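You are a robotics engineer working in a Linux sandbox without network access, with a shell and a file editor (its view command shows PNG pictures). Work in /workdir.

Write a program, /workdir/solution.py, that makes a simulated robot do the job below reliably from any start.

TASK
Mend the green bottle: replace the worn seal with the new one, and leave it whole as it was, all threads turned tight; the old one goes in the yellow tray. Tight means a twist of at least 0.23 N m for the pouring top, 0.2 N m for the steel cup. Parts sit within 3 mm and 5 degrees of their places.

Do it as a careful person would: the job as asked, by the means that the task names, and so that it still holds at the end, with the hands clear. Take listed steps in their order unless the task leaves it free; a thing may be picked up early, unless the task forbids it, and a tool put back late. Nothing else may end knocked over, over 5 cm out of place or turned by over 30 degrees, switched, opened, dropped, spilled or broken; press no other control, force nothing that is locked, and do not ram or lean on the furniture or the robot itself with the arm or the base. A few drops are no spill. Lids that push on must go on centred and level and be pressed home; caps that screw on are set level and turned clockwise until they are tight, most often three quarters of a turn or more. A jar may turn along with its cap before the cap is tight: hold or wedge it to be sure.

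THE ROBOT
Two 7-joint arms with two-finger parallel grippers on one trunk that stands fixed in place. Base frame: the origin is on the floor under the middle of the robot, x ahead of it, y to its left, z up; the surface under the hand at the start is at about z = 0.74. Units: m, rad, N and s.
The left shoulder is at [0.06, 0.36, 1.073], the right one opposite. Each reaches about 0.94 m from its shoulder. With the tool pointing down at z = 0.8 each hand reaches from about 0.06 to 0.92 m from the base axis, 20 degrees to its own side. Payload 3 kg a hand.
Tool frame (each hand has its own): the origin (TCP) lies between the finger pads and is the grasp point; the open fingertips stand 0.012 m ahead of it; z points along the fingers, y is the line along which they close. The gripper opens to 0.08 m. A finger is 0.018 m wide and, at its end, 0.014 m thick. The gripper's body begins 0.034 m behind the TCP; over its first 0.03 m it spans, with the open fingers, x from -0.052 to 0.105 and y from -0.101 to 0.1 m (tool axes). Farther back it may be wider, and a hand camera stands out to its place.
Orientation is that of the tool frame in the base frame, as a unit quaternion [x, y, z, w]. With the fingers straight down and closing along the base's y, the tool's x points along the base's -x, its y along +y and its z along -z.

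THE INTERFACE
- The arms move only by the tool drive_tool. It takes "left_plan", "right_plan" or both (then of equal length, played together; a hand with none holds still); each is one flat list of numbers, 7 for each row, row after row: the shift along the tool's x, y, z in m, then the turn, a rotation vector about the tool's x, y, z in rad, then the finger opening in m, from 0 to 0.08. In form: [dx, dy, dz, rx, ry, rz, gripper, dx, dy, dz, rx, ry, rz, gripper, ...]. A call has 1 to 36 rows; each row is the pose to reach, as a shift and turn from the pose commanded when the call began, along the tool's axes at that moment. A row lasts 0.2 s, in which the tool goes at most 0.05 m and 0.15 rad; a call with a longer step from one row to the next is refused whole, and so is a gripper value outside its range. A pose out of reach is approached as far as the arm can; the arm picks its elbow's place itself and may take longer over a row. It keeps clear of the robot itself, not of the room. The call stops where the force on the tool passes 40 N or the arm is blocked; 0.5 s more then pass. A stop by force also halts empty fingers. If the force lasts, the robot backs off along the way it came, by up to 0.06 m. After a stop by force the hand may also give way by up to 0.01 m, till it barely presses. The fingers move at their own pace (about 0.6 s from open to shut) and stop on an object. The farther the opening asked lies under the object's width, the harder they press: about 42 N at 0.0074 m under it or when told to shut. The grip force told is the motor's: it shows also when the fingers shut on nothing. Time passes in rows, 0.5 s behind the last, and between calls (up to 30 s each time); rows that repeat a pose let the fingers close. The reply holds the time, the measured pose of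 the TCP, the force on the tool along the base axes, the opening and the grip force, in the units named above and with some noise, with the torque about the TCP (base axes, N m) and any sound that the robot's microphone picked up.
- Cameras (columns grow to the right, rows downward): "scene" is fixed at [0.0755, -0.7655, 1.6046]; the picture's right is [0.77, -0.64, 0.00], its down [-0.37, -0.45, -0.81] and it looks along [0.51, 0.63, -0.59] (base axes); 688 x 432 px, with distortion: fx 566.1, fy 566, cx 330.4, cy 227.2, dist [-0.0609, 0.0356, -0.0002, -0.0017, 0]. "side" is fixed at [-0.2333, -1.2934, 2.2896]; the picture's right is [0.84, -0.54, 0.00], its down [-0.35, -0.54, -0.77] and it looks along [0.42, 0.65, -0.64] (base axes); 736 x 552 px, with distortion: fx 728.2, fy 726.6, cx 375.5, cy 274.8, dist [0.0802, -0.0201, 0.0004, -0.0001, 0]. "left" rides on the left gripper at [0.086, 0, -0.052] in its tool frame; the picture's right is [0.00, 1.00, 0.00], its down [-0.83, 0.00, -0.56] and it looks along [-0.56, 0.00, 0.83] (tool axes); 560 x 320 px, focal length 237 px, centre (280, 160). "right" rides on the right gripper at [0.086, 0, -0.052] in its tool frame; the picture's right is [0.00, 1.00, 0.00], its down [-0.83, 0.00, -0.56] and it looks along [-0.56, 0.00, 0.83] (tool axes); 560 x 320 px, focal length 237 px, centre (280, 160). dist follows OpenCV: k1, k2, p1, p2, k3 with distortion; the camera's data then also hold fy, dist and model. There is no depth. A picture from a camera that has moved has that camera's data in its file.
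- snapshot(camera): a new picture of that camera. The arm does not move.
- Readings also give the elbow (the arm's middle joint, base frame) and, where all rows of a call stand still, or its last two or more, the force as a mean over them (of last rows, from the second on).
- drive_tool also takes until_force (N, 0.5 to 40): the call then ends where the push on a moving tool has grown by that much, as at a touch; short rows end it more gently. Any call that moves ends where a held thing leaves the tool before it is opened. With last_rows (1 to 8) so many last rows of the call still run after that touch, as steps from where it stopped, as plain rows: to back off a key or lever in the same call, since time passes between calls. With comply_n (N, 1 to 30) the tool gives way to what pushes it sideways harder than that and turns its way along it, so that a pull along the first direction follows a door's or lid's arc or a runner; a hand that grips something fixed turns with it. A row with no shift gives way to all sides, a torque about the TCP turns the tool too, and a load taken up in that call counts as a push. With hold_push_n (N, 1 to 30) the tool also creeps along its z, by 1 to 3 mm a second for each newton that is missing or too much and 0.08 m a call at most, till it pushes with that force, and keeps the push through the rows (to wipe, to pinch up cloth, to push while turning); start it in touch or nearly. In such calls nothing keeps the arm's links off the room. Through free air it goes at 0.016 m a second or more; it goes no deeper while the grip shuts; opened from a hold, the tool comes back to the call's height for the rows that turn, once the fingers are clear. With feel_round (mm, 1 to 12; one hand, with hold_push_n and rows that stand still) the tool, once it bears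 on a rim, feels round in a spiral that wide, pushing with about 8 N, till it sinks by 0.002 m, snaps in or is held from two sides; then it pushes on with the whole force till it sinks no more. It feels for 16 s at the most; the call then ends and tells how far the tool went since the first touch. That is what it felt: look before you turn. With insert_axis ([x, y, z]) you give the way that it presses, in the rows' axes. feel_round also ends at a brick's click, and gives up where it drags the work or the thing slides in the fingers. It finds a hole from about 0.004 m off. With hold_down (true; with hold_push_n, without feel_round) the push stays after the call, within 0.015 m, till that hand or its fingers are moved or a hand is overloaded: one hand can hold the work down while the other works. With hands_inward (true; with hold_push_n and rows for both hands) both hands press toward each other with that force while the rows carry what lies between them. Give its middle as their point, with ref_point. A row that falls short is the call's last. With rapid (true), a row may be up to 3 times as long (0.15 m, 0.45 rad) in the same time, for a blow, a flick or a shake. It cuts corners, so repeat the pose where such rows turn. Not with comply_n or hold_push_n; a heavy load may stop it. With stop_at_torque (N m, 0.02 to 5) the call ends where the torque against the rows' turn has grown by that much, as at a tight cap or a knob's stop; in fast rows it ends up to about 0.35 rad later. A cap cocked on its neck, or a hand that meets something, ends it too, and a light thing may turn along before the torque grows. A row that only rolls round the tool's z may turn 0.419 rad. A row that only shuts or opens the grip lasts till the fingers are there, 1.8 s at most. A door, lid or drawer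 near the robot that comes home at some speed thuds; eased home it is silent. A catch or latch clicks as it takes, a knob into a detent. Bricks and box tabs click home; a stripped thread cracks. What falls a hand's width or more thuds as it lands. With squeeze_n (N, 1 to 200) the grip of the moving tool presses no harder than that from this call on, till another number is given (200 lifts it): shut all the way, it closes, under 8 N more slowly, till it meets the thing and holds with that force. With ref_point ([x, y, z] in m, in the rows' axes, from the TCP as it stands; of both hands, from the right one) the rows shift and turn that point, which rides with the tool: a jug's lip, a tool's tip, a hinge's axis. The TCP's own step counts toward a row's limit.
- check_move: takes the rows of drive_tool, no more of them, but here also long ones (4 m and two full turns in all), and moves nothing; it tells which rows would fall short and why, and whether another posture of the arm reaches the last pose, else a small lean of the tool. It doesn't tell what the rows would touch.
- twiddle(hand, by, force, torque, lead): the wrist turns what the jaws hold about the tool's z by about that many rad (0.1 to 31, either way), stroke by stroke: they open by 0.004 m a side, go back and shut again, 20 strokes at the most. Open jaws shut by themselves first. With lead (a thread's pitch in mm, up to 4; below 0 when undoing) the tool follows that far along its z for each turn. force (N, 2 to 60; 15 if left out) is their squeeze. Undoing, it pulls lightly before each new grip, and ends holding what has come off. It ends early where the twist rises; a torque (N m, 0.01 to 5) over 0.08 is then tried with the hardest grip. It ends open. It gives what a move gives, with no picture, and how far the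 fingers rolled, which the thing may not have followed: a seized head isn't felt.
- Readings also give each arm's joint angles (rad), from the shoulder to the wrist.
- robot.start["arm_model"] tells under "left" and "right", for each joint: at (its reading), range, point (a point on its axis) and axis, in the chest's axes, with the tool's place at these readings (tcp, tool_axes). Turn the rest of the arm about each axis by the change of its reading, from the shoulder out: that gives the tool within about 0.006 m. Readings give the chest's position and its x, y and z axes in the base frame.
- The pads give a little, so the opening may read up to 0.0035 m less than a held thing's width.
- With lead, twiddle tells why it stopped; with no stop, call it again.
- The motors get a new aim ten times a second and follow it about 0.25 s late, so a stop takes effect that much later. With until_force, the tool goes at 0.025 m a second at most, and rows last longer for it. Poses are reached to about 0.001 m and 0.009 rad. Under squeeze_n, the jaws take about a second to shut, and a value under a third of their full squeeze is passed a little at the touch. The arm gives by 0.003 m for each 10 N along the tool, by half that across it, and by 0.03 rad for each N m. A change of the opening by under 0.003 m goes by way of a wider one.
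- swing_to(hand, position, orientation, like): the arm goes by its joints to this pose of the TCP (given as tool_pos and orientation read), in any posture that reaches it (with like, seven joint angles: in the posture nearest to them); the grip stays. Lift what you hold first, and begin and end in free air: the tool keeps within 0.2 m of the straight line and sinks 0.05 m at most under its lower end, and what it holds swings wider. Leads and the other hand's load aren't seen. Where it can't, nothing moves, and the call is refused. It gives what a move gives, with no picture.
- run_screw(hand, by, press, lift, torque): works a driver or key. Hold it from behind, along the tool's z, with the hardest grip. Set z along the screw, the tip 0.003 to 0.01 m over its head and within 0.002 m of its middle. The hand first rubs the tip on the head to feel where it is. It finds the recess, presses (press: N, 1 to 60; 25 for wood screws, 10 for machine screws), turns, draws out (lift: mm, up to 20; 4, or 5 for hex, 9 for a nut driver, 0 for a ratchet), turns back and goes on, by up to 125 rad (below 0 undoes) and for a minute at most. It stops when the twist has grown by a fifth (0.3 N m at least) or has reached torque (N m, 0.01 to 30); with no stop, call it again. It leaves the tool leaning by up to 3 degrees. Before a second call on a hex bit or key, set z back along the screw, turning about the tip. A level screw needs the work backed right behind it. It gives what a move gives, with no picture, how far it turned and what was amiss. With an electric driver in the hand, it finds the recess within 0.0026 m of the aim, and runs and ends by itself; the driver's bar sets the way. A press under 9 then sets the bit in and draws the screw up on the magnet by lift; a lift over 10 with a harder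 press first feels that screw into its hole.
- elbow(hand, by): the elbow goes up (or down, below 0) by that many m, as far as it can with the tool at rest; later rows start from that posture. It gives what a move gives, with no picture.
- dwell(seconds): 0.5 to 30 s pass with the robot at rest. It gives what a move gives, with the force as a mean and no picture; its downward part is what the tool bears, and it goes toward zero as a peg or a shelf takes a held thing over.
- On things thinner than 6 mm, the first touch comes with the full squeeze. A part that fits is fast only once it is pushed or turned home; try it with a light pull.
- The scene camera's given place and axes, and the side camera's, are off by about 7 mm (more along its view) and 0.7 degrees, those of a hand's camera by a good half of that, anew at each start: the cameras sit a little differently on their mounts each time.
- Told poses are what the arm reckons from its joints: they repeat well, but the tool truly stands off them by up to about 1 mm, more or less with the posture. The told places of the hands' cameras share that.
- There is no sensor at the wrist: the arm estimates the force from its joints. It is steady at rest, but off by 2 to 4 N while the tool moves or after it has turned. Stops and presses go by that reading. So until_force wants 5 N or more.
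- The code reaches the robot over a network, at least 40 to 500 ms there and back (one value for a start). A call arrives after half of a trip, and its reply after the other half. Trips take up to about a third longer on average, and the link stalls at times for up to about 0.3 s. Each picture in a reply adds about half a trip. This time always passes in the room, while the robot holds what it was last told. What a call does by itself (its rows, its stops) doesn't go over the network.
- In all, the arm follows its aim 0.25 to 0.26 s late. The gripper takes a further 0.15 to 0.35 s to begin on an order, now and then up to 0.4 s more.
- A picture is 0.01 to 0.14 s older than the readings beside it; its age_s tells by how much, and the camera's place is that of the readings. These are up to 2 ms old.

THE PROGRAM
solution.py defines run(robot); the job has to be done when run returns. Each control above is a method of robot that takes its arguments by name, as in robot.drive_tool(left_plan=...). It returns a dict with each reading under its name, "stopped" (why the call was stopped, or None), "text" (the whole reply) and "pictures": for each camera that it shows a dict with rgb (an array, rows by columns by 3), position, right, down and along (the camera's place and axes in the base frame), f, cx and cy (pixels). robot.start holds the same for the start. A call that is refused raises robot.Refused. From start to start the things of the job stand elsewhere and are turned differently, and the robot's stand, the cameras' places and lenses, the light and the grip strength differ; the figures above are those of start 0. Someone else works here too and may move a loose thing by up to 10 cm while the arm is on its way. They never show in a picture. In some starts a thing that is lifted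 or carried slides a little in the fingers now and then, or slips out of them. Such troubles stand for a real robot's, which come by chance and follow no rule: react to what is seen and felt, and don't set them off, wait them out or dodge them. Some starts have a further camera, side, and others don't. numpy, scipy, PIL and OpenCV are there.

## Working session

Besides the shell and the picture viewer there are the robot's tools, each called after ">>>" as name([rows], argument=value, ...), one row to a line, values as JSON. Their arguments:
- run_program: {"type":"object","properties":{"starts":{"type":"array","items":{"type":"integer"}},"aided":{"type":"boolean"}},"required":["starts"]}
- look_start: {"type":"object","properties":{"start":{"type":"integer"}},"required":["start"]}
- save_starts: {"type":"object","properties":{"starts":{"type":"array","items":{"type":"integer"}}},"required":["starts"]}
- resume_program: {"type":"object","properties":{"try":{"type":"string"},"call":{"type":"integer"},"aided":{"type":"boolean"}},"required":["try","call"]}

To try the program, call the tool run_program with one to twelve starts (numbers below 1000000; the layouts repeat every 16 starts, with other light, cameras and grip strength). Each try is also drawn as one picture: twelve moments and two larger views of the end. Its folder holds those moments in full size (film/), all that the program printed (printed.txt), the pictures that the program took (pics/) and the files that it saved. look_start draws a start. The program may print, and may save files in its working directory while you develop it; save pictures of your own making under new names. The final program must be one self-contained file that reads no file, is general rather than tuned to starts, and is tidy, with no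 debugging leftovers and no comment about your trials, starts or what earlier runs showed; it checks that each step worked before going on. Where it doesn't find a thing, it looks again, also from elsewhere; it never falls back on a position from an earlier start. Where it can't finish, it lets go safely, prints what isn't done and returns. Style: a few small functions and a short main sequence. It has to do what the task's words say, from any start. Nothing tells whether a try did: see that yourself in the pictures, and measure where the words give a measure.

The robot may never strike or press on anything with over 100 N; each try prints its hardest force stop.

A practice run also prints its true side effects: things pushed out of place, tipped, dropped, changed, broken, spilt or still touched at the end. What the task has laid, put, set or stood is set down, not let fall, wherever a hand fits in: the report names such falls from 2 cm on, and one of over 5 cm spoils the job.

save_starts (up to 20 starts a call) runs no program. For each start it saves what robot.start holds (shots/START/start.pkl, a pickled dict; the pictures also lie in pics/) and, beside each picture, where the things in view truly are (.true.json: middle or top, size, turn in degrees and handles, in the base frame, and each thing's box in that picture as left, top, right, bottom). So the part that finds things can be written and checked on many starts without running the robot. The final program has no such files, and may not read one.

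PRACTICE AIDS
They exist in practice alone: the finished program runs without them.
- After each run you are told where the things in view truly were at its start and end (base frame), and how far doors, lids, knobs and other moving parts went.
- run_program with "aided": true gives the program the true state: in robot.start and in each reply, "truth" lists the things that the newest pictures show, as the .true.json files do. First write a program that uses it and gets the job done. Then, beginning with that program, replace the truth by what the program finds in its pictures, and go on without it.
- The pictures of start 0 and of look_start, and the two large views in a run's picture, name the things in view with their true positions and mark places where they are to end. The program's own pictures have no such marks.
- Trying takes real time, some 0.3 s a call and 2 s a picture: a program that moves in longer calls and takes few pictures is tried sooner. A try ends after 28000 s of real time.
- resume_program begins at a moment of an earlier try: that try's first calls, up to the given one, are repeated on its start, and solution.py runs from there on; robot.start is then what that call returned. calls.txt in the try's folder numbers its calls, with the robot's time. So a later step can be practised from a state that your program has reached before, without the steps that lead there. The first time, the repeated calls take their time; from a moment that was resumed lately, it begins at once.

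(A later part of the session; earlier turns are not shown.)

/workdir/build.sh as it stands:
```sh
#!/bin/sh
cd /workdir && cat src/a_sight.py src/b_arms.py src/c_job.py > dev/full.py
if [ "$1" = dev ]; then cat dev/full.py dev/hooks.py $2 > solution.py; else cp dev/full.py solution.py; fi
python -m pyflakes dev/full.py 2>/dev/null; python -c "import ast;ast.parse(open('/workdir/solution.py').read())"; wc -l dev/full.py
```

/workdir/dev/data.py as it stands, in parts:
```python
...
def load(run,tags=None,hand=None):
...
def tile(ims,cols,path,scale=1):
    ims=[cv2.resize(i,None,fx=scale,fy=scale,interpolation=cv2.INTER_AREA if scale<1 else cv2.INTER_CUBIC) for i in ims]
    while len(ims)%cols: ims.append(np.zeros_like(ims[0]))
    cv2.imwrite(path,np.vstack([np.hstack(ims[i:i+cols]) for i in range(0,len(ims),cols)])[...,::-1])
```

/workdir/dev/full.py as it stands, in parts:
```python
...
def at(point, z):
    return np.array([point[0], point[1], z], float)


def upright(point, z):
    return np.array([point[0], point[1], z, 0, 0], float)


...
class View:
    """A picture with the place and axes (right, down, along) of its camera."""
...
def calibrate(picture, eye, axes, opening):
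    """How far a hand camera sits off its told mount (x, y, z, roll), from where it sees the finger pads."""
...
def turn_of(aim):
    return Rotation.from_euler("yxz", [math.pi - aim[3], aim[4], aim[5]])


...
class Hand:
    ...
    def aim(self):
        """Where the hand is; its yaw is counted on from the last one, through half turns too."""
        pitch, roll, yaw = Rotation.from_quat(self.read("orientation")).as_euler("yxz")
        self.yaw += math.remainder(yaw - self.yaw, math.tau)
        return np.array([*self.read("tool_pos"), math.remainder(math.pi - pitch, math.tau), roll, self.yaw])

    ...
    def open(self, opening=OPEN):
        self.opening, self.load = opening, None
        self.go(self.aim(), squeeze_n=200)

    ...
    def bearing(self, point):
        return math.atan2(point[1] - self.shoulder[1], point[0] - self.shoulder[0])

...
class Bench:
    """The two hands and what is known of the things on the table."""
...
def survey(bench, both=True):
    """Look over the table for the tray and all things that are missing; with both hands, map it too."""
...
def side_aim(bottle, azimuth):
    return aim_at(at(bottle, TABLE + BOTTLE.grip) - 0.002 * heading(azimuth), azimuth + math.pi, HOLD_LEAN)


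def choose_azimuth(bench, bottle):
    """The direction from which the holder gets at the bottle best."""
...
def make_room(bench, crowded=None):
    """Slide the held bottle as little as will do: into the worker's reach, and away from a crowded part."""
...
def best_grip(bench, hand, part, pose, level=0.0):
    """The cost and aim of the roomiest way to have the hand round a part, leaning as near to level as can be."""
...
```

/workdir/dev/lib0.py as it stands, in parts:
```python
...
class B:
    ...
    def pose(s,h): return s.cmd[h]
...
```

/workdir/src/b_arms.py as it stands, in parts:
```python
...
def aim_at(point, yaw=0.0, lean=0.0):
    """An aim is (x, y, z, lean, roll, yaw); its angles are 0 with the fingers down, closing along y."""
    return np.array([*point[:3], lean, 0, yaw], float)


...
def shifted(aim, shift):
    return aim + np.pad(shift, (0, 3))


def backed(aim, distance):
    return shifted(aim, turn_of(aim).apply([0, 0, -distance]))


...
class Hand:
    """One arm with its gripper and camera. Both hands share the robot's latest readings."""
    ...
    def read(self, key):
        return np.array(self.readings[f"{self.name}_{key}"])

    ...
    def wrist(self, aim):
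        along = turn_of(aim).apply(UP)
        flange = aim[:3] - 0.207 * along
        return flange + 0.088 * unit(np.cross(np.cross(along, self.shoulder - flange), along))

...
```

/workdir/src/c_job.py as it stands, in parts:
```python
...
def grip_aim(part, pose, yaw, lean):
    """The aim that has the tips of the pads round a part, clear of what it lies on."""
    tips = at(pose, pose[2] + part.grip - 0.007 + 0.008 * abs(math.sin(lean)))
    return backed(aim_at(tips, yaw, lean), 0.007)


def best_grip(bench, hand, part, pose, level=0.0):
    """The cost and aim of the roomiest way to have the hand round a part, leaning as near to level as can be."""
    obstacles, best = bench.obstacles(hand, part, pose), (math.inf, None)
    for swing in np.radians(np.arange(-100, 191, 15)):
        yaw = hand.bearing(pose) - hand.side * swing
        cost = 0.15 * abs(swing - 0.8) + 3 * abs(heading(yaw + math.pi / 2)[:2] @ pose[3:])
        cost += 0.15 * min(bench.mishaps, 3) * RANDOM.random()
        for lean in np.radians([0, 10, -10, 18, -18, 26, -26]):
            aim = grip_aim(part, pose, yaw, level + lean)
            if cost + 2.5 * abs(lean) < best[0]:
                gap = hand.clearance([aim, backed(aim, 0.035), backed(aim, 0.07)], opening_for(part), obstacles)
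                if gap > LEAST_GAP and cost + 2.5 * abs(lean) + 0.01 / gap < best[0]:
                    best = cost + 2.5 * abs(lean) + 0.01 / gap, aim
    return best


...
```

```bash
cd /workdir && cat > dev/t_plan.py <<'E'
import sys,types,time,pickle,math; sys.path[:0]=['dev']
from data import *
import full as S
ims=[]
for run in sorted(glob.glob('runs/013_*')):
    k=int(run.split('start')[1]); st=pickle.load(open(f'shots/{k%16}/start.pkl','rb'))
    b=S.Bench(types.SimpleNamespace(start=st)); d=load(run,['survey'])
    b.worker.readings.update(left_tool_pos=[0.42,0.5,1.08],right_tool_pos=[0.42,-0.5,1.08])
    def lr(h):
        def f(aside):
            A=[a for a in d if a['hand']==h.name]; e=np.median([S.calibrate(a['pic'],S.CAMERA_EYE,S.CAMERA_AXES,0.08) for a in A],0)
            return [S.View(a['pic'],a['p']+a['R'].apply(S.CAMERA_EYE+e[:3]),a['R'].apply(S.CAMERA_AXES)) for a in A]
        return f
    b.worker.look_round=lr(b.worker); b.holder.look_round=lr(b.holder); S.withdraw_holder=lambda b:None
    t=time.time(); S.survey(b); t1=time.time()-t; t=time.time()
    o='%d bottle %s seal %s'%(k%16,b.loose[S.BOTTLE][:2].round(3),b.loose[S.NEW_SEAL][:2].round(3))
    for h in (b.worker,b.holder):
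        c,a=S.best_grip(b,h,S.NEW_SEAL,b.loose[S.NEW_SEAL]); o+=' | %s %.2f %s'%(h.name,c,None if a is None else np.degrees(a[[3,5]]).round(0))
    t2=time.time()-t; del b.loose[S.NEW_SEAL]; B=b.loose[S.BOTTLE]
    az=S.choose_azimuth(b,B); aim=S.side_aim(B,az); b.worker.readings.update(right_tool_pos=aim[:3],right_orientation=S.turn_of(aim).as_quat()); b.holder.yaw=aim[5]
    o+=' | az %.0f (%.0f)'%(math.degrees(az),math.degrees(az-b.holder.bearing(B)))
    def sl(b,p): global o; o+=' slide %s'%(p[:2]-B[:2]).round(3)
    S.slide_bottle=sl
    try: S.make_room(b)
    except S.Mishap as e: o+=' '+str(e)
    c,a=S.best_grip(b,b.worker,S.WORN_SEAL,S.upright(b.tray.mean(0),0.744)); o+=' | tray %.2f %s'%(c,None if a is None else np.degrees(a[[3,5]]).round(0))
    print(o,len(b.clutter),'%.1f %.1f'%(t1,t2),flush=True)
    C=b.clutter; H=np.zeros((87,142)); ij=np.round((C[:,:2]-(0.2,-0.7))/0.01).astype(int); np.maximum.at(H,(ij[:,0],ij[:,1]),C[:,2]-0.73)
    im=cv2.applyColorMap((H/0.26*255).astype('uint8'),cv2.COLORMAP_TURBO)[...,::-1].copy(); im[H==0]=0
    ij=np.round((b.room[:,:2]-(0.2,-0.7))/0.01).astype(int); im[ij[:,0],ij[:,1]]=90
    ims.append(cv2.resize(im[::-1,::-1],None,fx=3,fy=3,interpolation=cv2.INTER_NEAREST))
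tile(ims,3,'/tmp/z.png')
E
OMP_NUM_THREADS=1 python dev/t_plan.py
```

```text
0 bottle [0.6   0.135] seal [ 0.7  -0.12] | left 0.70 [ 10. -42.] | right 0.24 [ 0. 41.] | az 81 (38) slide [0. 0.] | tray 0.72 [  0. -42.] 4731 5.0 0.1
1 bottle [ 0.56  -0.155] seal [ 0.75  -0.245] | left inf None | right 0.31 [ 0. 14.] | az 60 (38) slide [0. 0.] | tray 0.81 [  0. -22.] 5225 5.0 0.1
2 bottle [0.715 0.1  ] seal [0.84  0.015] | left inf None | right inf None | az 73 (38) slide [0. 0.] | tray 0.73 [  0. -29.] 3725 4.9 0.1
3 bottle [ 0.68  -0.125] seal [ 0.695 -0.395] | left inf None | right 0.30 [ 0. 77.] | az 59 (38) slide [-0.02  0.02] | tray 0.84 [  0. -28.] 4672 5.1 0.1
4 bottle [ 0.565 -0.085] seal [ 0.685 -0.125] | left inf None | right 0.74 [  0. 116.] | az 67 (38) slide [0. 0.] | tray 0.81 [  0. -51.] 4828 5.0 0.3
5 bottle [ 0.65 -0.04] seal [ 0.715 -0.31 ] | left inf None | right 0.58 [  0. -51.] | az 66 (38) slide [0. 0.] | tray 0.95 [ 0. -7.] 4641 5.1 0.1
7 bottle [0.74  0.055] seal [ 0.585 -0.05 ] | left 0.15 [  0. -88.] | right 0.13 [ 0. 81.] | az 69 (38) slide [0. 0.] | tray 0.92 [  0. -34.] 4834 5.9 0.1
8 bottle [0.77  0.065] seal [ 0.795 -0.195] | left inf None | right 0.34 [ 0. 18.] | az 69 (38) slide [-0.01  0.  ] | tray 0.91 [  0. -33.] 4317 4.8 0.1
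10 bottle [0.59 0.07] seal [0.74 0.02] | left 1.24 [-10.  28.] | right 0.42 [ 0. 19.] | az 77 (38) slide [0. 0.] | tray 0.83 [  0. -50.] 4635 4.8 0.2
11 bottle [ 0.645 -0.07 ] seal [0.78 0.  ] | left 1.03 [10. -2.] | right inf None | az 64 (38) slide [0. 0.] | tray 0.73 [  0. -70.] 4286 4.9 0.2
12 bottle [0.735 0.09 ] seal [ 0.705 -0.165] | left 0.95 [ 18. -59.] | right 0.11 [ 0. 67.] | az 72 (38) slide [0. 0.] | tray 0.84 [  0. -30.] 4252 5.0 0.1
13 bottle [0.705 0.015] seal [ 0.75  -0.115] | left inf None | right 0.62 [  0. -20.] | az 68 (38) slide [0. 0.] | tray 0.83 [  0. -26.] 5117 5.4 0.2
```

View /tmp/z.png

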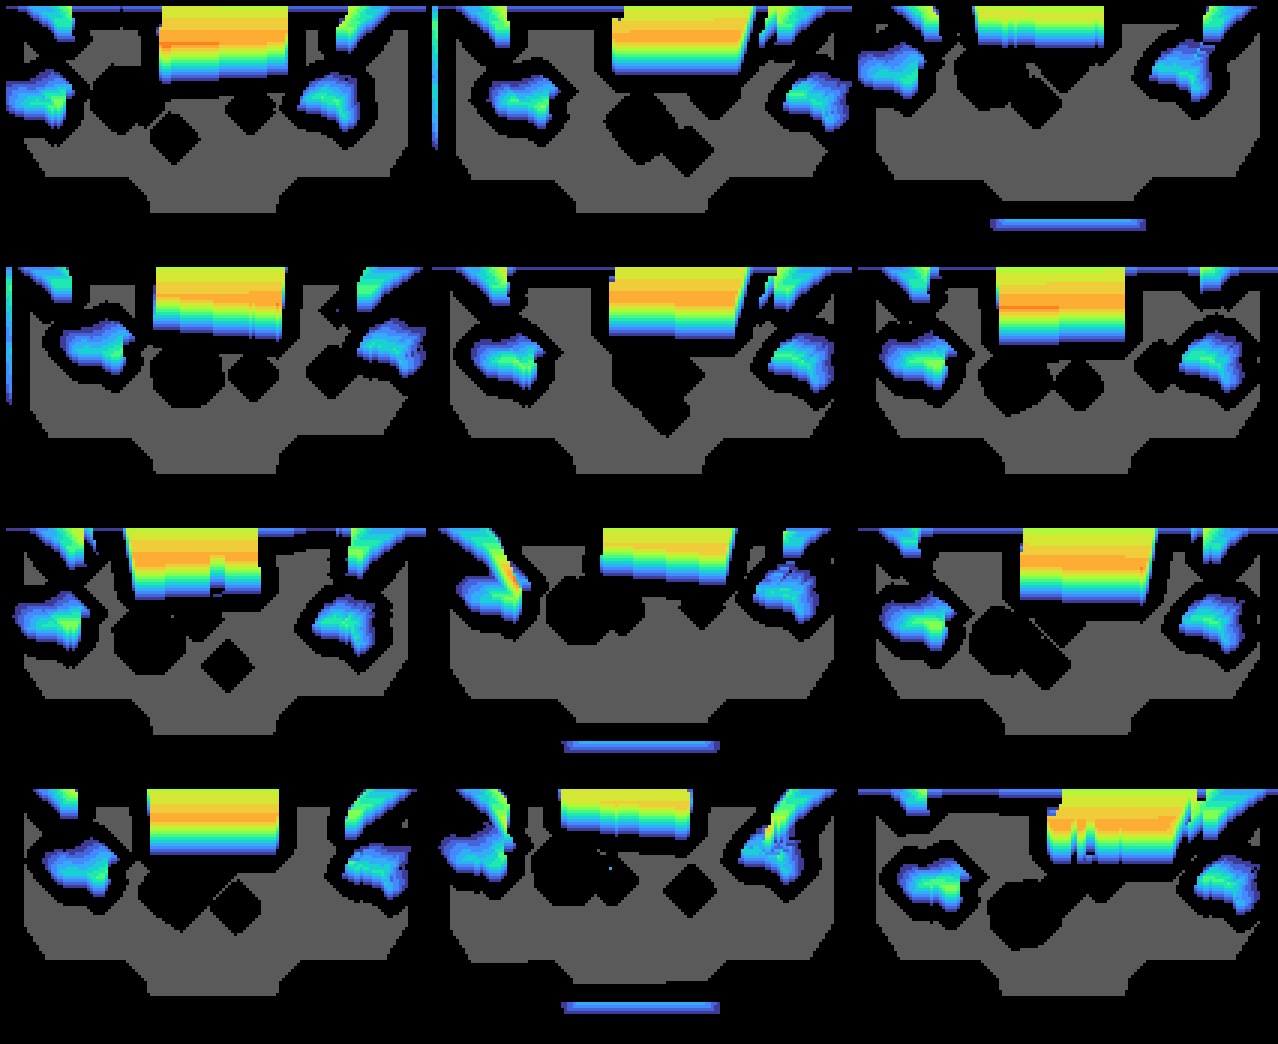

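```bash
cd /workdir && python - <<'E'
import sys,json,glob,math; sys.path[:0]=['dev']
import numpy as np, full as S
from scipy.spatial.transform import Rotation as R
out=[]
for f in glob.glob('runs/01[23]*/meta.json'):
    for a in json.load(open(f)):
        h=S.Hand(None,{a['hand']+'_orientation':a['q'],a['hand']+'_tool_pos':a['p']},a['hand'],1 if a['hand']=='left' else -1); aim=h.aim()
        out.append((round(float(np.linalg.norm(h.wrist(aim)-h.shoulder)),4),f[5:17],a['hand'],a['tag'],aim[:3].round(4).tolist(),np.degrees(aim[3:]).round(1).tolist()))
for o in sorted(out)[-12:]+sorted(out)[:3]: print(o)
E
cat dev/e2.py; cut -c1-260 runs/003_start6/printed.txt | head -40
```

```text
(0.7054, '013_start19/', 'left', 'cal', [0.6771, -0.1257, 0.97], [0.0, 0.1, 20.2])
(0.7062, '013_start19/', 'left', 'cal', [0.6773, -0.1262, 0.9698], [-0.2, -0.1, -100.6])
(0.7104, '013_start19/', 'left', 'cal', [0.6766, -0.1269, 0.9998], [0.1, 0.1, 20.2])
(0.711, '013_start23/', 'right', 'cal', [0.7406, 0.0531, 0.9356], [-0.2, -0.1, 150.3])
(0.7116, '013_start23/', 'right', 'cal', [0.7407, 0.0534, 0.9349], [-0.1, -0.1, 90.1])
(0.7116, '013_start23/', 'right', 'cal', [0.7407, 0.0536, 0.9352], [0.1, 0.0, -29.9])
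(0.7117, '013_start23/', 'right', 'cal', [0.7405, 0.0533, 0.9351], [-0.0, -0.1, 30.7])
(0.7149, '013_start23/', 'right', 'cal', [0.7407, 0.0527, 0.9694], [-0.1, -0.1, 149.7])
(0.7153, '013_start23/', 'right', 'cal', [0.7405, 0.053, 0.9701], [0.1, 0.0, -29.9])
(0.7156, '013_start23/', 'right', 'cal', [0.741, 0.0532, 0.9691], [0.1, -0.0, 30.3])
(0.7157, '013_start23/', 'right', 'cal', [0.7408, 0.0528, 0.9704], [-0.1, -0.1, 90.5])
(0.719, '013_start23/', 'right', 'cal', [0.7397, 0.0523, 1.0002], [0.1, 0.1, -29.9])
(0.2671, '012_start14/', 'left', 'hover steel cup', [0.412, 0.3168, 0.8423], [0.2, 0.2, -88.9])
(0.2708, '012_start9/m', 'left', 'hover steel cup', [0.4147, 0.3193, 0.8446], [-0.1, -0.2, -89.7])
(0.2724, '012_start6/m', 'left', 'hover steel cup', [0.417, 0.3217, 0.8432], [0.3, -0.2, -89.8])
def run(robot):
    b=B(robot)
    L=Arm(robot.start,'left')
    b.move('right',[0.45,-0.35,1.05],frame(0,0))
    R=side_frame(math.radians(-90),0)
    q,e=L.ik(np.array([0.45,0.0,0.92]),R,[0.23,0.7,0.16,2.17,1.84,1.21,0.25]); print(q,e)
    rep=b.note(robot.swing_to(hand='left',position=[0.45,0.0,0.92],orientation=list(R.as_quat()),like=list(q))); b.show('left')
    b.snap('scene'); b.snap('side')
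    # right camera looks at the left hand from the front
    b.move('right',[0.45,-0.2,1.0],frame(math.pi/2,0.6)); b.show('right'); b.snap('right')
    b.move('right',[0.45,-0.25,1.1],frame(0,0))
    b.move('left',[0.55,0.0,0.92],R); b.show('left')
    b.move('right',[0.38,0.03,1.08],frame(0,0.2)); b.show('right'); b.snap('right');b.snap('scene')
    b.move('right',[0.45,-0.25,1.1],frame(0,0))
    b.move('left',[0.45,0.0,0.92],side_frame(math.radians(-60),0)); b.show('left');b.snap('scene')
    b.move('left',[0.45,0.0,0.92],side_frame(math.radians(-45),0)); b.show('left');b.snap('scene')
    b.move('left',[0.45,0.0,0.92],side_frame(math.radians(-25),0)); b.show('left');b.snap('scene')
    b.move('left',[0.45,0.0,0.92],side_frame(math.radians(-0),0)); b.show('left');b.snap('scene')
[0.1564 0.3753 0.2413 2.4361 1.9077 1.3686 0.2887] 9.023100150385722e-07
 left t 5.5 p [0.4494, -0.0001, 0.92] F [3.1, 1.9, -4.1] T [-0.26, 0.49, -0.19] w 0.08 0.0 q [0.141, 0.375, 0.257, 2.436, 1.902, 1.361, 0.288] stop None
 right t 10.2 p [0.4505, -0.1996, 1.0006] F [-0.1, -2.6, 1.2] T [0.03, -0.08, 0.09] w 0.08 0.1 q [0.773, -0.365, -0.545, 2.679, 0.625, 0.716, -1.791] stop None
 left t 16.2 p [0.5507, 0.0002, 0.9202] F [1.8, 1.4, -2.6] T [-0.13, 0.55, -0.14] w 0.08 0.0 q [0.126, 0.541, 0.213, 2.136, 1.798, 1.339, 0.429] stop None
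 right t 19.1 p [0.3792, 0.0305, 1.0798] F [2.3, -1.1, -1.6] T [-0.01, 0.21, -0.11] w 0.08 0.1 q [0.267, -0.244, 0.632, 2.306, -0.012, 0.908, 0.901] stop None
 left t 24.8 p [0.4496, 0.0002, 0.92] F [3.2, 0.2, -1.0] T [0.14, 0.58, -0.2] w 0.08 0.1 q [0.173, 0.276, 0.394, 2.632, 2.639, 1.3, 0.033] stop None
 left t 27.2 p [0.4503, 0.0001, 0.9194] F [1.7, 1.5, -1.8] T [0.06, 0.4, -0.26] w 0.08 0.1 q [-0.548, 0.613, 1.098, 2.646, 2.845, 1.223, -0.459] stop None
 left t 29.4 p [0.4496, -0.0004, 0.9201] F [3.4, 1.0, -2.3] T [0.26, 0.45, -0.3] w 0.08 0.0 q [-0.752, 1.36, 1.18, 2.665, 2.857, 1.484, -1.21] stop None
 left t 31.6 p [0.4512, 0.0001, 0.9198] F [2.6, -0.3, -1.4] T [0.25, 0.45, 0.08] w 0.08 0.1 q [-0.517, 1.637, 1.178, 2.583, 2.857, 2.101, -1.398] stop None
```

```bash
cd /workdir && python - <<'E'
s=open('src/c_job.py').read()
s=s.replace("""    tips = at(pose, pose[2] + part.grip - 0.007 + 0.008 * abs(math.sin(lean)))
    return backed(aim_at(tips, yaw, lean), 0.007)
""","""    tips = aim_at(at(pose, pose[2] + part.grip - 0.007 + 0.004 * abs(math.sin(lean))), yaw, lean)
    return shifted(tips, -turn_of(tips).apply([0.009 * math.sin(lean), 0, 0.007]))
""")
s=s.replace("[0, 10, -10, 18, -18, 26, -26]","[0, 10, -10, 18, -18, 24, -24, 30, -30, 38, -38]")
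open('src/c_job.py','w').write(s)
s=open('src/b_arms.py').read()
s=s.replace("< 0.703","< 0.712")
open('src/b_arms.py','w').write(s)
E
./build.sh dev && OMP_NUM_THREADS=1 python dev/t_plan.py | cut -c1-150
```

```text
938 dev/full.py
0 bottle [0.6   0.135] seal [ 0.7  -0.12] | left 0.70 [ 10. -42.] | right 0.24 [ 0. 41.] | az 81 (38) slide [0. 0.] | tray 0.72 [  0. -42.] 4731 6.5 0
1 bottle [ 0.56  -0.155] seal [ 0.75  -0.245] | left inf None | right 0.31 [ 0. 14.] | az 60 (38) slide [0. 0.] | tray 0.81 [  0. -22.] 5225 7.0 0.2
2 bottle [0.715 0.1  ] seal [0.84  0.015] | left inf None | right 4.10 [-30. 211.] | az 73 (38) slide [0. 0.] | tray 0.73 [  0. -29.] 3725 7.0 0.1
3 bottle [ 0.68  -0.125] seal [ 0.695 -0.395] | left inf None | right 0.30 [ 0. 77.] | az 59 (38) slide [-0.02  0.02] | tray 0.84 [  0. -28.] 4672 7.0
4 bottle [ 0.565 -0.085] seal [ 0.685 -0.125] | left 2.48 [-30.  62.] | right 0.74 [  0. 116.] | az 67 (38) slide [0. 0.] | tray 0.81 [  0. -51.] 4828
5 bottle [ 0.65 -0.04] seal [ 0.715 -0.31 ] | left inf None | right 0.58 [  0. -51.] | az 66 (38) slide [0. 0.] | tray 0.95 [ 0. -7.] 4641 8.4 0.2
7 bottle [0.74  0.055] seal [ 0.585 -0.05 ] | left 0.15 [  0. -88.] | right 0.13 [ 0. 81.] | az 69 (38) slide [0. 0.] | tray 0.92 [  0. -34.] 4834 8.5
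8 bottle [0.77  0.065] seal [ 0.795 -0.195] | left inf None | right 0.34 [ 0. 18.] | az 69 (38) slide [-0.01  0.  ] | tray 0.91 [  0. -33.] 4317 8.5 0
10 bottle [0.59 0.07] seal [0.74 0.02] | left 1.15 [-10.  13.] | right 0.42 [ 0. 19.] | az 77 (38) slide [0. 0.] | tray 0.83 [  0. -50.] 4637 8.1 0.4
11 bottle [ 0.645 -0.07 ] seal [0.78 0.  ] | left 1.02 [10. -2.] | right 3.27 [-38. 137.] | az 64 (38) slide [0. 0.] | tray 0.73 [  0. -70.] 4286 6.4 
12 bottle [0.735 0.09 ] seal [ 0.705 -0.165] | left 0.92 [ 18. -74.] | right 0.11 [ 0. 67.] | az 72 (38) slide [0. 0.] | tray 0.84 [  0. -30.] 4252 5.
13 bottle [0.705 0.015] seal [ 0.75  -0.115] | left 2.52 [ -38. -160.] | right 0.62 [  0. -20.] | az 68 (38) slide [0. 0.] | tray 0.83 [  0. -26.] 511
```

>>> run_program(starts=[0,2,4,5,11,15], aided=true)

```text
start 0: the program ran to its end; ended at 662 s after 414 calls; force stops 0; side effects: none; picture: runs/014_start0/film.png
truly, at the start (base frame, m): vacuum bottle middle [0.599, 0.133, 0.808], turned -84.0 degrees; new seal middle [0.695, -0.121, 0.75], turned -10.0 degrees; steel cup middle [0.599, 0.133, 0.881], turned -84.0 degrees; scrap tray top [0.724, 0.284, 0.744], turned -94.0 degrees; seal card middle [0.643, -0.109, 0.743], turned -79.0 degrees
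truly, at the end (base frame, m): vacuum bottle middle [0.601, 0.132, 0.808], turned -92.0 degrees; new seal middle [0.601, 0.132, 0.86], turned -123.0 degrees; steel cup middle [0.601, 0.132, 0.881], turned -40.0 degrees; worn seal middle [0.724, 0.286, 0.749], turned -29.0 degrees; scrap tray top [0.725, 0.284, 0.744], turned -94.0 degrees; seal card middle [0.643, -0.109, 0.743], turned -79.0 degrees; yellow tray middle [0.725, 0.284, 0.751], turned -94.0 degrees; leaflet middle [0.897, -0.024, 0.873], turned -86.0 degrees; red baby t-shirt middle [0.723, 0.567, 0.76], its own corners (two of the hem, then the upper outer ends) [[0.679, 0.588, 0.741], [0.711, 0.584, 0.742], [0.661, 0.597, 0.743], [0.754, 0.513, 0.741]], the middle of its top edge [0.731, 0.636, 0.742], 28% lying open
>> left ["stopped in row 23 (left hand): the force on the tool changed by as much as was asked; the commanded pose now lies on the row's line, as far along as the tool got"] F [ 0.8 -0.5  0. ] p [0.6012 0.132  0.8956]
 563.4     lower steel cup off [-0.3  0.8  0.9] F [ 0.8 -0.5  0. ] true [0.601  0.132  0.8615] tilt 0 to bottle [0. 0.]
 567.0     screw False wound 110 Tz -0.31 0.31 F [1.  0.9 1.2] true z 0.8605 yaw -146.0 tilt 0 bottle z 0.7405 yaw -90.0
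 573.7     screw False wound 220 Tz -0.11 0.30 F [ 2.5 -1.   4.5] true z 0.8595 yaw 104.0 tilt 0 bottle z 0.7405 yaw -90.0
 580.1     screw False wound 330 Tz -0.09 0.50 F [1.6 2.2 3.7] true z 0.8585 yaw -6.0 tilt 0 bottle z 0.7405 yaw -90.0
 586.7     screw False wound 441 Tz -0.25 0.32 F [2.  1.9 2.9] true z 0.8575 yaw -117.0 tilt 0 bottle z 0.7405 yaw -90.0
 593.3     screw False wound 551 Tz -0.15 0.34 F [0.6 1.5 3.5] true z 0.8565 yaw 133.0 tilt 0 bottle z 0.7405 yaw -90.0
 599.8     screw False wound 662 Tz -0.04 0.34 F [ 1.8 -0.5  0.7] true z 0.8555 yaw 23.0 tilt 0 bottle z 0.7405 yaw -90.0
 607.7       >> left ['stopped in row 12 (left hand): the torque grew by the amount asked; the commanded pose is now the measured one'] F [1.  0.8 2.8] p [0.6009 0.1314 0.8903]
 607.7     screw True wound 735 Tz -0.26 0.65 F [1.  0.8 2.8] true z 0.8555 yaw -36.0 tilt 1 bottle z 0.7405 yaw -90.0
 613.3     screw False wound 751 Tz 0.45 0.00 F [1.5 3.6 3.1] true z 0.8555 yaw -40.0 tilt 0 bottle z 0.7405 yaw -92.0
 617.4     test_twist 0.48 at 22
 622.0     screw False wound 768 Tz 0.24 -0.07 F [2.2 3.1 3.2] true z 0.8555 yaw -40.0 tilt 0 bottle z 0.7405 yaw -92.0
 625.9     test_twist 0.21 at 22
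 630.0       >> left ['stopped in row 3 (left hand): the torque grew by the amount asked; the commanded pose is now the measured one'] F [ 0.9 -0.7  0.2] p [0.6016 0.1323 0.89  ]
 630.0     screw True wound 773 Tz -0.04 0.29 F [ 0.9 -0.7  0.2] true z 0.8555 yaw -37.0 tilt 0 bottle z 0.7405 yaw -92.0
 636.4     screw False wound 790 Tz 0.64 -0.39 F [0.5 0.5 2.9] true z 0.8555 yaw -41.0 tilt 0 bottle z 0.7405 yaw -93.0
 640.2     test_twist 0.61 at 25
 644.4     screw False wound 806 Tz 0.60 -0.34 F [2.3 0.2 3.8] true z 0.8555 yaw -41.0 tilt 0 bottle z 0.7405 yaw -93.0
 647.9     test_twist 0.59 at 25
The steel cup bears a twist of 0.59 N m.
 652.8     measure steel cup [0.6018 0.1331 0.8557] like 0.36 err [0.8 1.1 0.2] tilt 0.0/0
The bottle is mended.
 652.8 STEP stand_clear [] cpu 26
 657.2     slide_bottle [0.6016 0.1345]

start 2: the program ran to its end; ended at 583 s after 384 calls; force stops 0; side effects: none; picture: runs/014_start2/film.png
truly, at the start (base frame, m): vacuum bottle middle [0.717, 0.1, 0.808], turned -154.0 degrees; new seal middle [0.841, 0.011, 0.745], turned 128.0 degrees; steel cup middle [0.717, 0.1, 0.881], turned -154.0 degrees; scrap tray top [0.813, 0.246, 0.744], turned -79.0 degrees; seal card middle [0.727, -0.122, 0.743], turned -104.0 degrees; yellow tray middle [0.813, 0.246, 0.751], turned -79.0 degrees
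truly, at the end (base frame, m): vacuum bottle middle [0.713, 0.099, 0.808], turned -176.0 degrees; new seal middle [0.714, 0.099, 0.86], turned -24.0 degrees; steel cup middle [0.713, 0.099, 0.881], turned -110.0 degrees; worn seal middle [0.811, 0.248, 0.749], turned -76.0 degrees; scrap tray top [0.813, 0.246, 0.744], turned -79.0 degrees; seal card middle [0.727, -0.122, 0.743], turned -104.0 degrees; yellow tray middle [0.813, 0.246, 0.751], turned -79.0 degrees; leaflet middle [1.007, 0.083, 0.873], turned -90.0 degrees
nd): the torque grew by the amount asked; the commanded pose is now the measured one'] F [-1.6  1.7 -0.3] p [0.7151 0.0964 0.8897]
 503.9     screw True wound 730 Tz -0.13 0.44 F [-1.6  1.7 -0.3] true z 0.8555 yaw -104.0 tilt 0 bottle z 0.7405 yaw -173.0
 509.7     screw False wound 746 Tz 0.50 -0.24 F [ 2.9  0.8 -0.4] true z 0.8555 yaw -109.0 tilt 0 bottle z 0.7405 yaw -174.0
 513.3     test_twist 0.28 at 25
 517.3     screw False wound 763 Tz 0.48 0.01 F [0.  0.7 0.1] true z 0.8555 yaw -109.0 tilt 1 bottle z 0.7405 yaw -175.0
 520.6     test_twist 0.27 at 25
 524.5       >> left ['stopped in row 2 (left hand): the torque grew by the amount asked; the commanded pose is now the measured one'] F [-1.3 -0.3  1.6] p [0.7149 0.0969 0.8895]
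 524.5     screw True wound 765 Tz -0.30 0.52 F [-1.3 -0.3  1.6] true z 0.8555 yaw -105.0 tilt 0 bottle z 0.7405 yaw -174.0
 530.6     screw False wound 782 Tz 0.35 0.12 F [ 0.8 -0.9  1.8] true z 0.8555 yaw -109.0 tilt 0 bottle z 0.7405 yaw -175.0
 533.9     test_twist 0.23 at 28
 537.8       >> left ['stopped in row 2 (left hand): the torque grew by the amount asked; the commanded pose is now the measured one'] F [-2.2 -0.8  0.9] p [0.7151 0.0972 0.8895]
 537.8     screw True wound 784 Tz -0.17 0.64 F [-2.2 -0.8  0.9] true z 0.8555 yaw -103.0 tilt 1 bottle z 0.7405 yaw -175.0
 543.4     screw False wound 800 Tz 0.64 0.04 F [ 2.3 -0.3  1.9] true z 0.8555 yaw -110.0 tilt 0 bottle z 0.7405 yaw -176.0
 546.6     test_twist 0.22 at 31
 550.5       >> left ['stopped in row 2 (left hand): the torque grew by the amount asked; the commanded pose is now the measured one'] F [-1.2  0.  -0.5] p [0.7154 0.0973 0.8898]
 550.5     screw True wound 802 Tz -0.19 0.35 F [-1.2  0.  -0.5] true z 0.8555 yaw -105.0 tilt 0 bottle z 0.7405 yaw -176.0
 556.6     screw False wound 818 Tz 0.52 -0.06 F [ 3.5  0.8 -0.2] true z 0.8555 yaw -111.0 tilt 0 bottle z 0.7405 yaw -177.0
 560.4     test_twist 0.39 at 34
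 564.4     screw False wound 835 Tz 0.47 0.03 F [3.6 1.4 0.5] true z 0.8555 yaw -111.0 tilt 0 bottle z 0.7405 yaw -177.0
 568.5     test_twist 0.29 at 34
The steel cup bears a twist of 0.29 N m.
 573.2     measure steel cup [0.717  0.097  0.8562] like 0.38 err [1.  1.  0.7] tilt 0.0/0
The bottle is mended.
 573.2 STEP stand_clear [] cpu 20
 578.9       ** moved steel cup [0.716, 0.096, 0.881] -> [0.715, 0.101, 0.881] tilt 1
 578.9       ++ in hand bottle [-59.9   1.4  -0.1] tilt 1 at [0.715  0.1038 0.8003]
 578.9     slide_bottle [0.7155 0.1011]

start 4: the program ran to its end; ended at 514 s after 335 calls; force stops 0; side effects: none; picture: runs/014_start4/film.png
truly, at the start (base frame, m): vacuum bottle middle [0.565, -0.084, 0.808], turned -72.0 degrees; new seal middle [0.684, -0.124, 0.745], turned -178.0 degrees; steel cup middle [0.565, -0.084, 0.881], turned -72.0 degrees; scrap tray top [0.698, -0.013, 0.744], turned -176.0 degrees; yellow tray middle [0.698, -0.013, 0.751], turned -176.0 degrees; red baby t-shirt middle [0.723, 0.417, 0.76], its own corners (two of the hem, then the upper outer ends) [[0.679, 0.438, 0.741], [0.711, 0.435, 0.742], [0.661, 0.448, 0.743], [0.754, 0.363, 0.741]], the middle of its top edge [0.73, 0.486, 0.742], 28% lying open; seal card middle [0.692, -0.229, 0.743], turned -93.0 degrees; leaflet middle [0.907, -0.104, 0.873], turned -92.0 degrees
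truly, at the end (base frame, m): vacuum bottle middle [0.564, -0.086, 0.808], turned -82.0 degrees; new seal middle [0.564, -0.086, 0.86], turned 90.0 degrees; steel cup middle [0.564, -0.086, 0.881], turned -10.0 degrees; worn seal middle [0.698, -0.014, 0.749], turned -10.0 degrees; scrap tray top [0.699, -0.014, 0.744], turned -177.0 degrees; seal card middle [0.692, -0.229, 0.743], turned -93.0 degrees; yellow tray middle [0.699, -0.014, 0.751], turned -177.0 degrees; leaflet middle [0.907, -0.104, 0.873], turned -92.0 degrees; red baby t-shirt middle [0.723, 0.417, 0.76], its own corners (two of the hem, then the upper outer ends) [[0.679, 0.438, 0.741], [0.711, 0.435, 0.742], [0.661, 0.448, 0.743], [0.754, 0.363, 0.741]], the middle of its top edge [0.73, 0.486, 0.742], 28% lying open
tilt 0.5/0
 426.6       ++ in hand steel cup [-1.2 -0.6 34.2] tilt 2 at [ 0.5662 -0.0794  0.8967]
 426.6       >> left ["stopped in row 23 (left hand): the force on the tool changed by as much as was asked; the commanded pose now lies on the row's line, as far along as the tool got"] F [ 1.2 -1.3  2.7] p [ 0.5662 -0.0794  0.8967]
 426.6     lower steel cup off [-0.4 -0.5  1.1] F [ 1.2 -1.3  2.7] true [ 0.566  -0.081   0.8625] tilt 2 to bottle [1. 2.]
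 432.6     screw False wound 110 Tz 0.31 -0.23 F [-0.2 -0.6 -3.8] true z 0.8615 yaw -116.0 tilt 2 bottle z 0.7415 yaw -81.0
 439.9     screw False wound 220 Tz 0.38 -0.23 F [-1.7 -1.  -0.1] true z 0.8605 yaw 134.0 tilt 2 bottle z 0.7405 yaw -81.0
 446.1     screw False wound 330 Tz 0.15 -0.05 F [-1.9  0.2 -0.5] true z 0.8595 yaw 22.0 tilt 2 bottle z 0.7405 yaw -81.0
 452.5     screw False wound 441 Tz 0.23 -0.16 F [-1.1 -3.5  1.4] true z 0.8585 yaw -89.0 tilt 2 bottle z 0.7405 yaw -81.0
 458.8     screw False wound 551 Tz 0.17 -0.25 F [-4.3  0.6  0.6] true z 0.8575 yaw 159.0 tilt 2 bottle z 0.7405 yaw -81.0
 464.9     screw False wound 661 Tz 0.13 -0.17 F [-0.3 -2.   1.3] true z 0.8565 yaw 48.0 tilt 2 bottle z 0.7405 yaw -81.0
 472.1       >> left ['stopped in row 7 (left hand): the torque grew by the amount asked; the commanded pose is now the measured one'] F [-2.7 -1.1 -2.3] p [ 0.567  -0.079   0.8914]
 472.1     screw True wound 705 Tz -0.04 0.08 F [-2.7 -1.1 -2.3] true z 0.8565 yaw 4.0 tilt 2 bottle z 0.7415 yaw -81.0
 477.6     screw False wound 721 Tz 0.83 -0.74 F [ 0.   2.4 -3.2] true z 0.8565 yaw -11.0 tilt 2 bottle z 0.7405 yaw -82.0
 480.9     test_twist 0.22 at 22
 485.0       >> left ['stopped in row 3 (left hand): the torque grew by the amount asked; the commanded pose is now the measured one'] F [-2.4 -0.9  0.1] p [ 0.566  -0.0785  0.8919]
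 485.0     screw True wound 730 Tz -0.18 -0.20 F [-2.4 -0.9  0.1] true z 0.8555 yaw -10.0 tilt 1 bottle z 0.7405 yaw -82.0
 490.5     screw False wound 747 Tz 0.77 -0.78 F [ 1.4 -1.1 -1.8] true z 0.8555 yaw -12.0 tilt 1 bottle z 0.7405 yaw -83.0
 494.1     test_twist 0.33 at 25
 498.1     screw False wound 763 Tz 0.63 -0.79 F [ 2.5 -0.9 -1.6] true z 0.8555 yaw -12.0 tilt 1 bottle z 0.7405 yaw -83.0
 501.4     test_twist 0.48 at 25
The steel cup bears a twist of 0.33 N m.
 505.9     measure steel cup [ 0.5672 -0.0817  0.8562] like 0.37 err [1.2 2.3 0.7] tilt 0.0/1
The bottle is mended.
 505.9 STEP stand_clear [] cpu 20
 510.5     slide_bottle [ 0.5666 -0.0832]

start 5: the program ran to its end; ended at 555 s after 316 calls; force stops 0; side effects: none; picture: runs/014_start5/film.png
truly, at the start (base frame, m): vacuum bottle middle [0.648, -0.043, 0.808], turned -64.0 degrees; new seal middle [0.715, -0.311, 0.745], turned 12.0 degrees; steel cup middle [0.648, -0.043, 0.881], turned -64.0 degrees; scrap tray top [0.671, 0.165, 0.744], turned -67.0 degrees; yellow tray middle [0.671, 0.165, 0.751], turned -67.0 degrees; seal card middle [0.637, -0.166, 0.743], turned -97.0 degrees
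truly, at the end (base frame, m): vacuum bottle middle [0.649, -0.041, 0.808], turned -61.0 degrees; new seal middle [0.65, -0.042, 0.86], turned 70.0 degrees; steel cup middle [0.649, -0.041, 0.881], turned -20.0 degrees; worn seal middle [0.671, 0.164, 0.749], turned 47.0 degrees; scrap tray top [0.672, 0.165, 0.744], turned -67.0 degrees; seal card middle [0.637, -0.166, 0.743], turned -97.0 degrees; leaflet middle [0.887, 0.012, 0.873], turned -88.0 degrees; yellow tray middle [0.672, 0.165, 0.751], turned -67.0 degrees; yellow baby t-shirt middle [0.723, -0.48, 0.763], its own corners (two of the hem, then the upper outer ends) [[0.779, -0.528, 0.775], [0.627, -0.53, 0.742], [0.709, -0.384, 0.741], [0.798, -0.511, 0.767]], the middle of its top edge [0.789, -0.525, 0.742], 25% lying open; red baby t-shirt middle [0.723, 0.467, 0.76], its own corners (two of the hem, then the upper outer ends) [[0.679, 0.488, 0.741], [0.711, 0.484, 0.742], [0.661, 0.497, 0.743], [0.754, 0.413, 0.741]], the middle of its top edge [0.731, 0.536, 0.742], 28% lying open
grip left steel cup [0.4294 0.23  ] cost 0.12 lean,yaw [0.0, -69.0]
 446.6     measure steel cup [0.4295 0.2298 0.7404] like 0.97 err [-0.5 -0.2  0.9] tilt 0.3/0
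 449.6     measure steel cup [0.4293 0.2299 0.7401] like 0.98 err [-0.7 -0.1  0.6] tilt 0.4/0
 455.1     grip left steel cup True w 0.0596 f 27.3
 456.5       ++ in hand steel cup [-0.1  0.2 34. ] tilt 0 at [0.4297 0.2299 0.8135]
 461.3     see_load steel cup hang 34.0 tilt 0.6 err [-0.4 -0.6  0.2] tilt 0.6/0
 468.8       >> left ["stopped in row 23 (left hand): the force on the tool changed by as much as was asked; the commanded pose now lies on the row's line, as far along as the tool got"] F [1.1 0.  1.2] p [ 0.6491 -0.0468  0.8957]
 468.8     lower steel cup off [0.4 0.5 0.7] F [1.1 0.  1.2] true [ 0.649  -0.046   0.8615] tilt 1 to bottle [0. 0.]
 473.3     screw False wound 110 Tz -0.01 -0.24 F [ 1.3  2.8 -2.2] true z 0.8605 yaw -127.0 tilt 0 bottle z 0.7405 yaw -61.0
 480.1     screw False wound 220 Tz 0.00 -0.27 F [ 0.4  3.7 -1.3] true z 0.8595 yaw 122.0 tilt 0 bottle z 0.7405 yaw -61.0
 487.4     screw False wound 330 Tz -0.01 -0.35 F [-1.   3.3  4.2] true z 0.8585 yaw 12.0 tilt 0 bottle z 0.7405 yaw -61.0
 495.3     screw False wound 441 Tz 0.04 -0.22 F [-2.4  6.1  2.9] true z 0.8575 yaw -99.0 tilt 1 bottle z 0.7405 yaw -61.0
 502.8     screw False wound 551 Tz 0.04 -0.38 F [-4.5  4.7  0.3] true z 0.8565 yaw 151.0 tilt 1 bottle z 0.7405 yaw -61.0
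 510.6     screw False wound 661 Tz -0.08 -0.30 F [-6.   5.4 -0.5] true z 0.8565 yaw 41.0 tilt 1 bottle z 0.7405 yaw -61.0
 519.4       >> left ['stopped in row 8 (left hand): the torque grew by the amount asked; the commanded pose is now the measured one'] F [ 1.2 -0.4 -1.3] p [ 0.6501 -0.0492  0.8907]
 519.4     screw True wound 711 Tz -0.07 -0.19 F [ 1.2 -0.4 -1.3] true z 0.8555 yaw -8.0 tilt 1 bottle z 0.7405 yaw -60.0
 525.3     screw False wound 727 Tz 0.77 -0.88 F [ 2.  -1.  -2.6] true z 0.8555 yaw -20.0 tilt 0 bottle z 0.7405 yaw -62.0
 529.2     test_twist 0.64 at 22
 533.6     screw False wound 743 Tz 0.79 -0.86 F [ 5.9  0.3 -0.7] true z 0.8565 yaw -21.0 tilt 2 bottle z 0.7405 yaw -63.0
 538.4     test_twist 0.54 at 22
The steel cup bears a twist of 0.54 N m.
 543.4     measure steel cup [ 0.6498 -0.047   0.856 ] like 0.37 err [-0.2 -1.   0.5] tilt 0.0/1
The bottle is mended.
 543.4 STEP stand_clear [] cpu 18
 550.0       ++ in hand bottle [-59.    1.2   5.3] tilt 1 at [ 0.649  -0.0418  0.7997]
 550.0     slide_bottle [ 0.6493 -0.0433]

start 11: the program ran to its end; ended at 639 s after 410 calls; force stops 0; side effects: none; picture: runs/014_start11/film.png
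truly, at the start (base frame, m): vacuum bottle middle [0.644, -0.071, 0.808], turned -95.0 degrees; new seal middle [0.78, -0.002, 0.745], turned -176.0 degrees; steel cup middle [0.644, -0.071, 0.881], turned -95.0 degrees; scrap tray top [0.695, 0.124, 0.744], turned -125.0 degrees; yellow tray middle [0.695, 0.124, 0.751], turned -125.0 degrees; red baby t-shirt middle [0.773, 0.417, 0.76], its own corners (two of the hem, then the upper outer ends) [[0.729, 0.438, 0.741], [0.761, 0.434, 0.742], [0.711, 0.447, 0.743], [0.804, 0.363, 0.741]], the middle of its top edge [0.781, 0.486, 0.742], 28% lying open; seal card middle [0.699, -0.23, 0.743], turned -92.0 degrees
truly, at the end (base frame, m): vacuum bottle middle [0.647, -0.069, 0.808], turned -140.0 degrees; new seal middle [0.646, -0.069, 0.86], turned 60.0 degrees; steel cup middle [0.647, -0.069, 0.881], turned -81.0 degrees; worn seal middle [0.693, 0.124, 0.749], turned -55.0 degrees; scrap tray top [0.694, 0.123, 0.744], turned -125.0 degrees; seal card middle [0.699, -0.23, 0.743], turned -92.0 degrees; yellow tray middle [0.694, 0.123, 0.751], turned -125.0 degrees; leaflet middle [0.923, 0.001, 0.873], turned -90.0 degrees
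lt 0 bottle z 0.7405 yaw -139.0
 616.6       >> left ['hardest press of base, trunk or arm so far: 39 N'] F [-1.8  2.3  2. ] p [ 0.6462 -0.0707  0.8903]
 618.3       >> left ['hardest press of base, trunk or arm so far: 39 N'] F [-1.7 -0.1  1.9] p [ 0.6462 -0.0706  0.8903]
 619.4       >> left ['hardest press of base, trunk or arm so far: 39 N'] F [-1.3  0.   2. ] p [ 0.6462 -0.0707  0.8904]
 619.4     test_twist 0.66 at 25
 620.3       >> left ['hardest press of base, trunk or arm so far: 39 N'] F [-1.5  0.6  1. ] p [ 0.6456 -0.0712  0.8898]
 621.8       >> left ['hardest press of base, trunk or arm so far: 39 N'] F [-1.5  1.1  0.6] p [ 0.6455 -0.0714  0.8899]
 623.1       >> left ['hardest press of base, trunk or arm so far: 39 N'] F [-2.6  0.7  1.6] p [ 0.6457 -0.0708  0.89  ]
 623.1     screw False wound 820 Tz 0.06 -0.27 F [-2.6  0.7  1.6] true z 0.8555 yaw -82.0 tilt 0 bottle z 0.7405 yaw -140.0
 624.2       >> left ['hardest press of base, trunk or arm so far: 39 N'] F [-2.   0.1  1.9] p [ 0.6456 -0.0708  0.89  ]
 625.3       >> left ['hardest press of base, trunk or arm so far: 39 N'] F [-1.6  0.5  1.7] p [ 0.6457 -0.0707  0.89  ]
 626.4       >> left ['hardest press of base, trunk or arm so far: 39 N'] F [-1.5  0.7  1.7] p [ 0.6456 -0.0708  0.89  ]
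 626.4     test_twist 0.31 at 25
The steel cup bears a twist of 0.31 N m.
 627.1       >> left ['hardest press of base, trunk or arm so far: 39 N'] F [-1.5  0.6  1.7] p [ 0.6456 -0.0708  0.89  ]
 628.1       >> left ['hardest press of base, trunk or arm so far: 39 N'] F [-1.5  0.6  1.7] p [ 0.6456 -0.0708  0.89  ]
 629.7       >> left ['hardest press of base, trunk or arm so far: 39 N'] F [-0.9  1.1  1.8] p [ 0.6463 -0.0711  0.95  ]
 630.7       >> left ['hardest press of base, trunk or arm so far: 39 N'] F [-0.9  1.   1.6] p [ 0.6463 -0.0712  0.9505]
 630.7     measure steel cup [ 0.6472 -0.0674  0.8566] like 0.39 err [0.2 0.6 1.1] tilt 0.0/0
The bottle is mended.
 630.7 STEP stand_clear [] cpu 29
 635.2       >> left ['hardest press of base, trunk or arm so far: 39 N'] F [1.8 1.4 0. ] p [0.4205 0.5002 1.0808]
 635.2     slide_bottle [ 0.646  -0.0695]
 636.2       >> right ['hardest press of base, trunk or arm so far: 39 N'] F [2.1 0.2 8.6] p [ 0.6443 -0.0731  0.7999]
 637.9       >> right ['hardest press of base, trunk or arm so far: 39 N'] F [2.2 1.4 8. ] p [ 0.6153 -0.1301  0.7994]
 639.3       >> right ['hardest press of base, trunk or arm so far: 39 N'] F [2.8 0.6 8.2] p [ 0.616  -0.1306  0.9596]

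start 15: the program ran to its end; ended at 575 s after 353 calls; force stops 0; side effects: none; picture: runs/014_start15/film.png
truly, at the start (base frame, m): vacuum bottle middle [0.747, -0.025, 0.808], turned -45.0 degrees; new seal middle [0.767, -0.285, 0.745], turned -96.0 degrees; steel cup middle [0.747, -0.025, 0.881], turned -45.0 degrees; scrap tray top [0.6, -0.041, 0.744], turned -7.0 degrees; yellow tray middle [0.6, -0.041, 0.751], turned -7.0 degrees; seal card middle [0.639, -0.275, 0.743], turned -88.0 degrees
truly, at the end (base frame, m): vacuum bottle middle [0.743, -0.023, 0.808], turned -52.0 degrees; new seal middle [0.743, -0.023, 0.86], turned 127.0 degrees; steel cup middle [0.743, -0.023, 0.881], turned 13.0 degrees; worn seal middle [0.602, -0.04, 0.749], turned -59.0 degrees; scrap tray top [0.6, -0.041, 0.744], turned -7.0 degrees; leaflet middle [0.917, -0.025, 0.873], turned -90.0 degrees; yellow tray middle [0.6, -0.041, 0.751], turned -7.0 degrees; seal card middle [0.639, -0.275, 0.743], turned -88.0 degrees; red baby t-shirt middle [0.723, 0.417, 0.76], its own corners (two of the hem, then the upper outer ends) [[0.679, 0.438, 0.741], [0.711, 0.435, 0.742], [0.661, 0.448, 0.743], [0.754, 0.363, 0.741]], the middle of its top edge [0.73, 0.486, 0.742], 28% lying open
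 [0.4601 0.2495 0.8135]
 486.7     see_load steel cup hang 34.3 tilt 0.3 err [-0.1  0.2 -0.7] tilt 0.3/0
 493.6     lower steel cup off [0.1 0.  0. ] F [-3.3 -0.4  3.2] true [0.761  0.053  0.8615] tilt 0 to bottle [1. 0.]
 498.2     screw False wound 110 Tz -0.10 0.64 F [-3.9  1.   4. ] true z 0.8605 yaw -94.0 tilt 0 bottle z 0.7405 yaw -51.0
 505.4     screw False wound 220 Tz -0.11 0.65 F [-2.1  0.9  0.6] true z 0.8595 yaw 156.0 tilt 0 bottle z 0.7405 yaw -51.0
 512.0     screw False wound 330 Tz 0.17 0.62 F [ 0.6 -0.5 -2.4] true z 0.8585 yaw 46.0 tilt 0 bottle z 0.7405 yaw -51.0
 518.9     screw False wound 440 Tz -0.17 0.63 F [-0.7  3.   0.3] true z 0.8575 yaw -64.0 tilt 0 bottle z 0.7405 yaw -51.0
 525.5     screw False wound 551 Tz -0.23 0.66 F [ 0.6  1.3 -0.7] true z 0.8565 yaw -174.0 tilt 0 bottle z 0.7405 yaw -51.0
 531.8     screw False wound 661 Tz -0.23 0.57 F [ 3.9  1.1 -0.5] true z 0.8555 yaw 76.0 tilt 0 bottle z 0.7405 yaw -51.0
 540.1       >> left ['stopped in row 10 (left hand): the torque grew by the amount asked; the commanded pose is now the measured one'] F [ 0.6 -2.6 -1.5] p [0.7605 0.0535 0.8899]
 540.1     screw True wound 725 Tz -0.31 0.79 F [ 0.6 -2.6 -1.5] true z 0.8555 yaw 15.0 tilt 0 bottle z 0.7405 yaw -51.0
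 546.3     screw False wound 741 Tz 0.65 -0.08 F [ 2.3 -0.9  2.3] true z 0.8555 yaw 12.0 tilt 0 bottle z 0.7405 yaw -53.0
 550.1     test_twist 0.74 at 22
 554.7     screw False wound 757 Tz 0.60 -0.10 F [ 2.4 -4.5 -2.3] true z 0.8555 yaw 12.0 tilt 0 bottle z 0.7405 yaw -53.0
 558.2     test_twist 0.52 at 22
The steel cup bears a twist of 0.52 N m.
 562.9     measure steel cup [0.7611 0.0541 0.855 ] like 0.29 err [ 0.1  1.1 -0.5] tilt 0.0/0
The bottle is mended.
 562.9 STEP stand_clear [] cpu 22
 570.5       ** moved new seal [0.761, 0.053, 0.86] -> [0.749, -0.025, 0.86] tilt 0
 570.5       ** moved pouring top [0.761, 0.053, 0.88] -> [0.749, -0.025, 0.88] tilt 0
 570.5       ** moved steel cup [0.761, 0.053, 0.881] -> [0.749, -0.025, 0.881] tilt 0
 570.5       ++ in hand bottle [-58.1  -1.1   6.3] tilt 0 at [ 0.7496 -0.0266  0.7989]
 570.5     slide_bottle [ 0.7497 -0.0245]
 571.7       ** moved vacuum bottle [0.749, -0.025, 0.809] -> [0.743, -0.023, 0.808] tilt 0
 571.7       ** moved new seal [0.749, -0.025, 0.86] -> [0.743, -0.023, 0.86] tilt 0
 571.7       ** moved pouring top [0.749, -0.025, 0.88] -> [0.743, -0.023, 0.88] tilt 0
 571.7       ** moved steel cup [0.749, -0.025, 0.881] -> [0.743, -0.023, 0.881] tilt 0
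```

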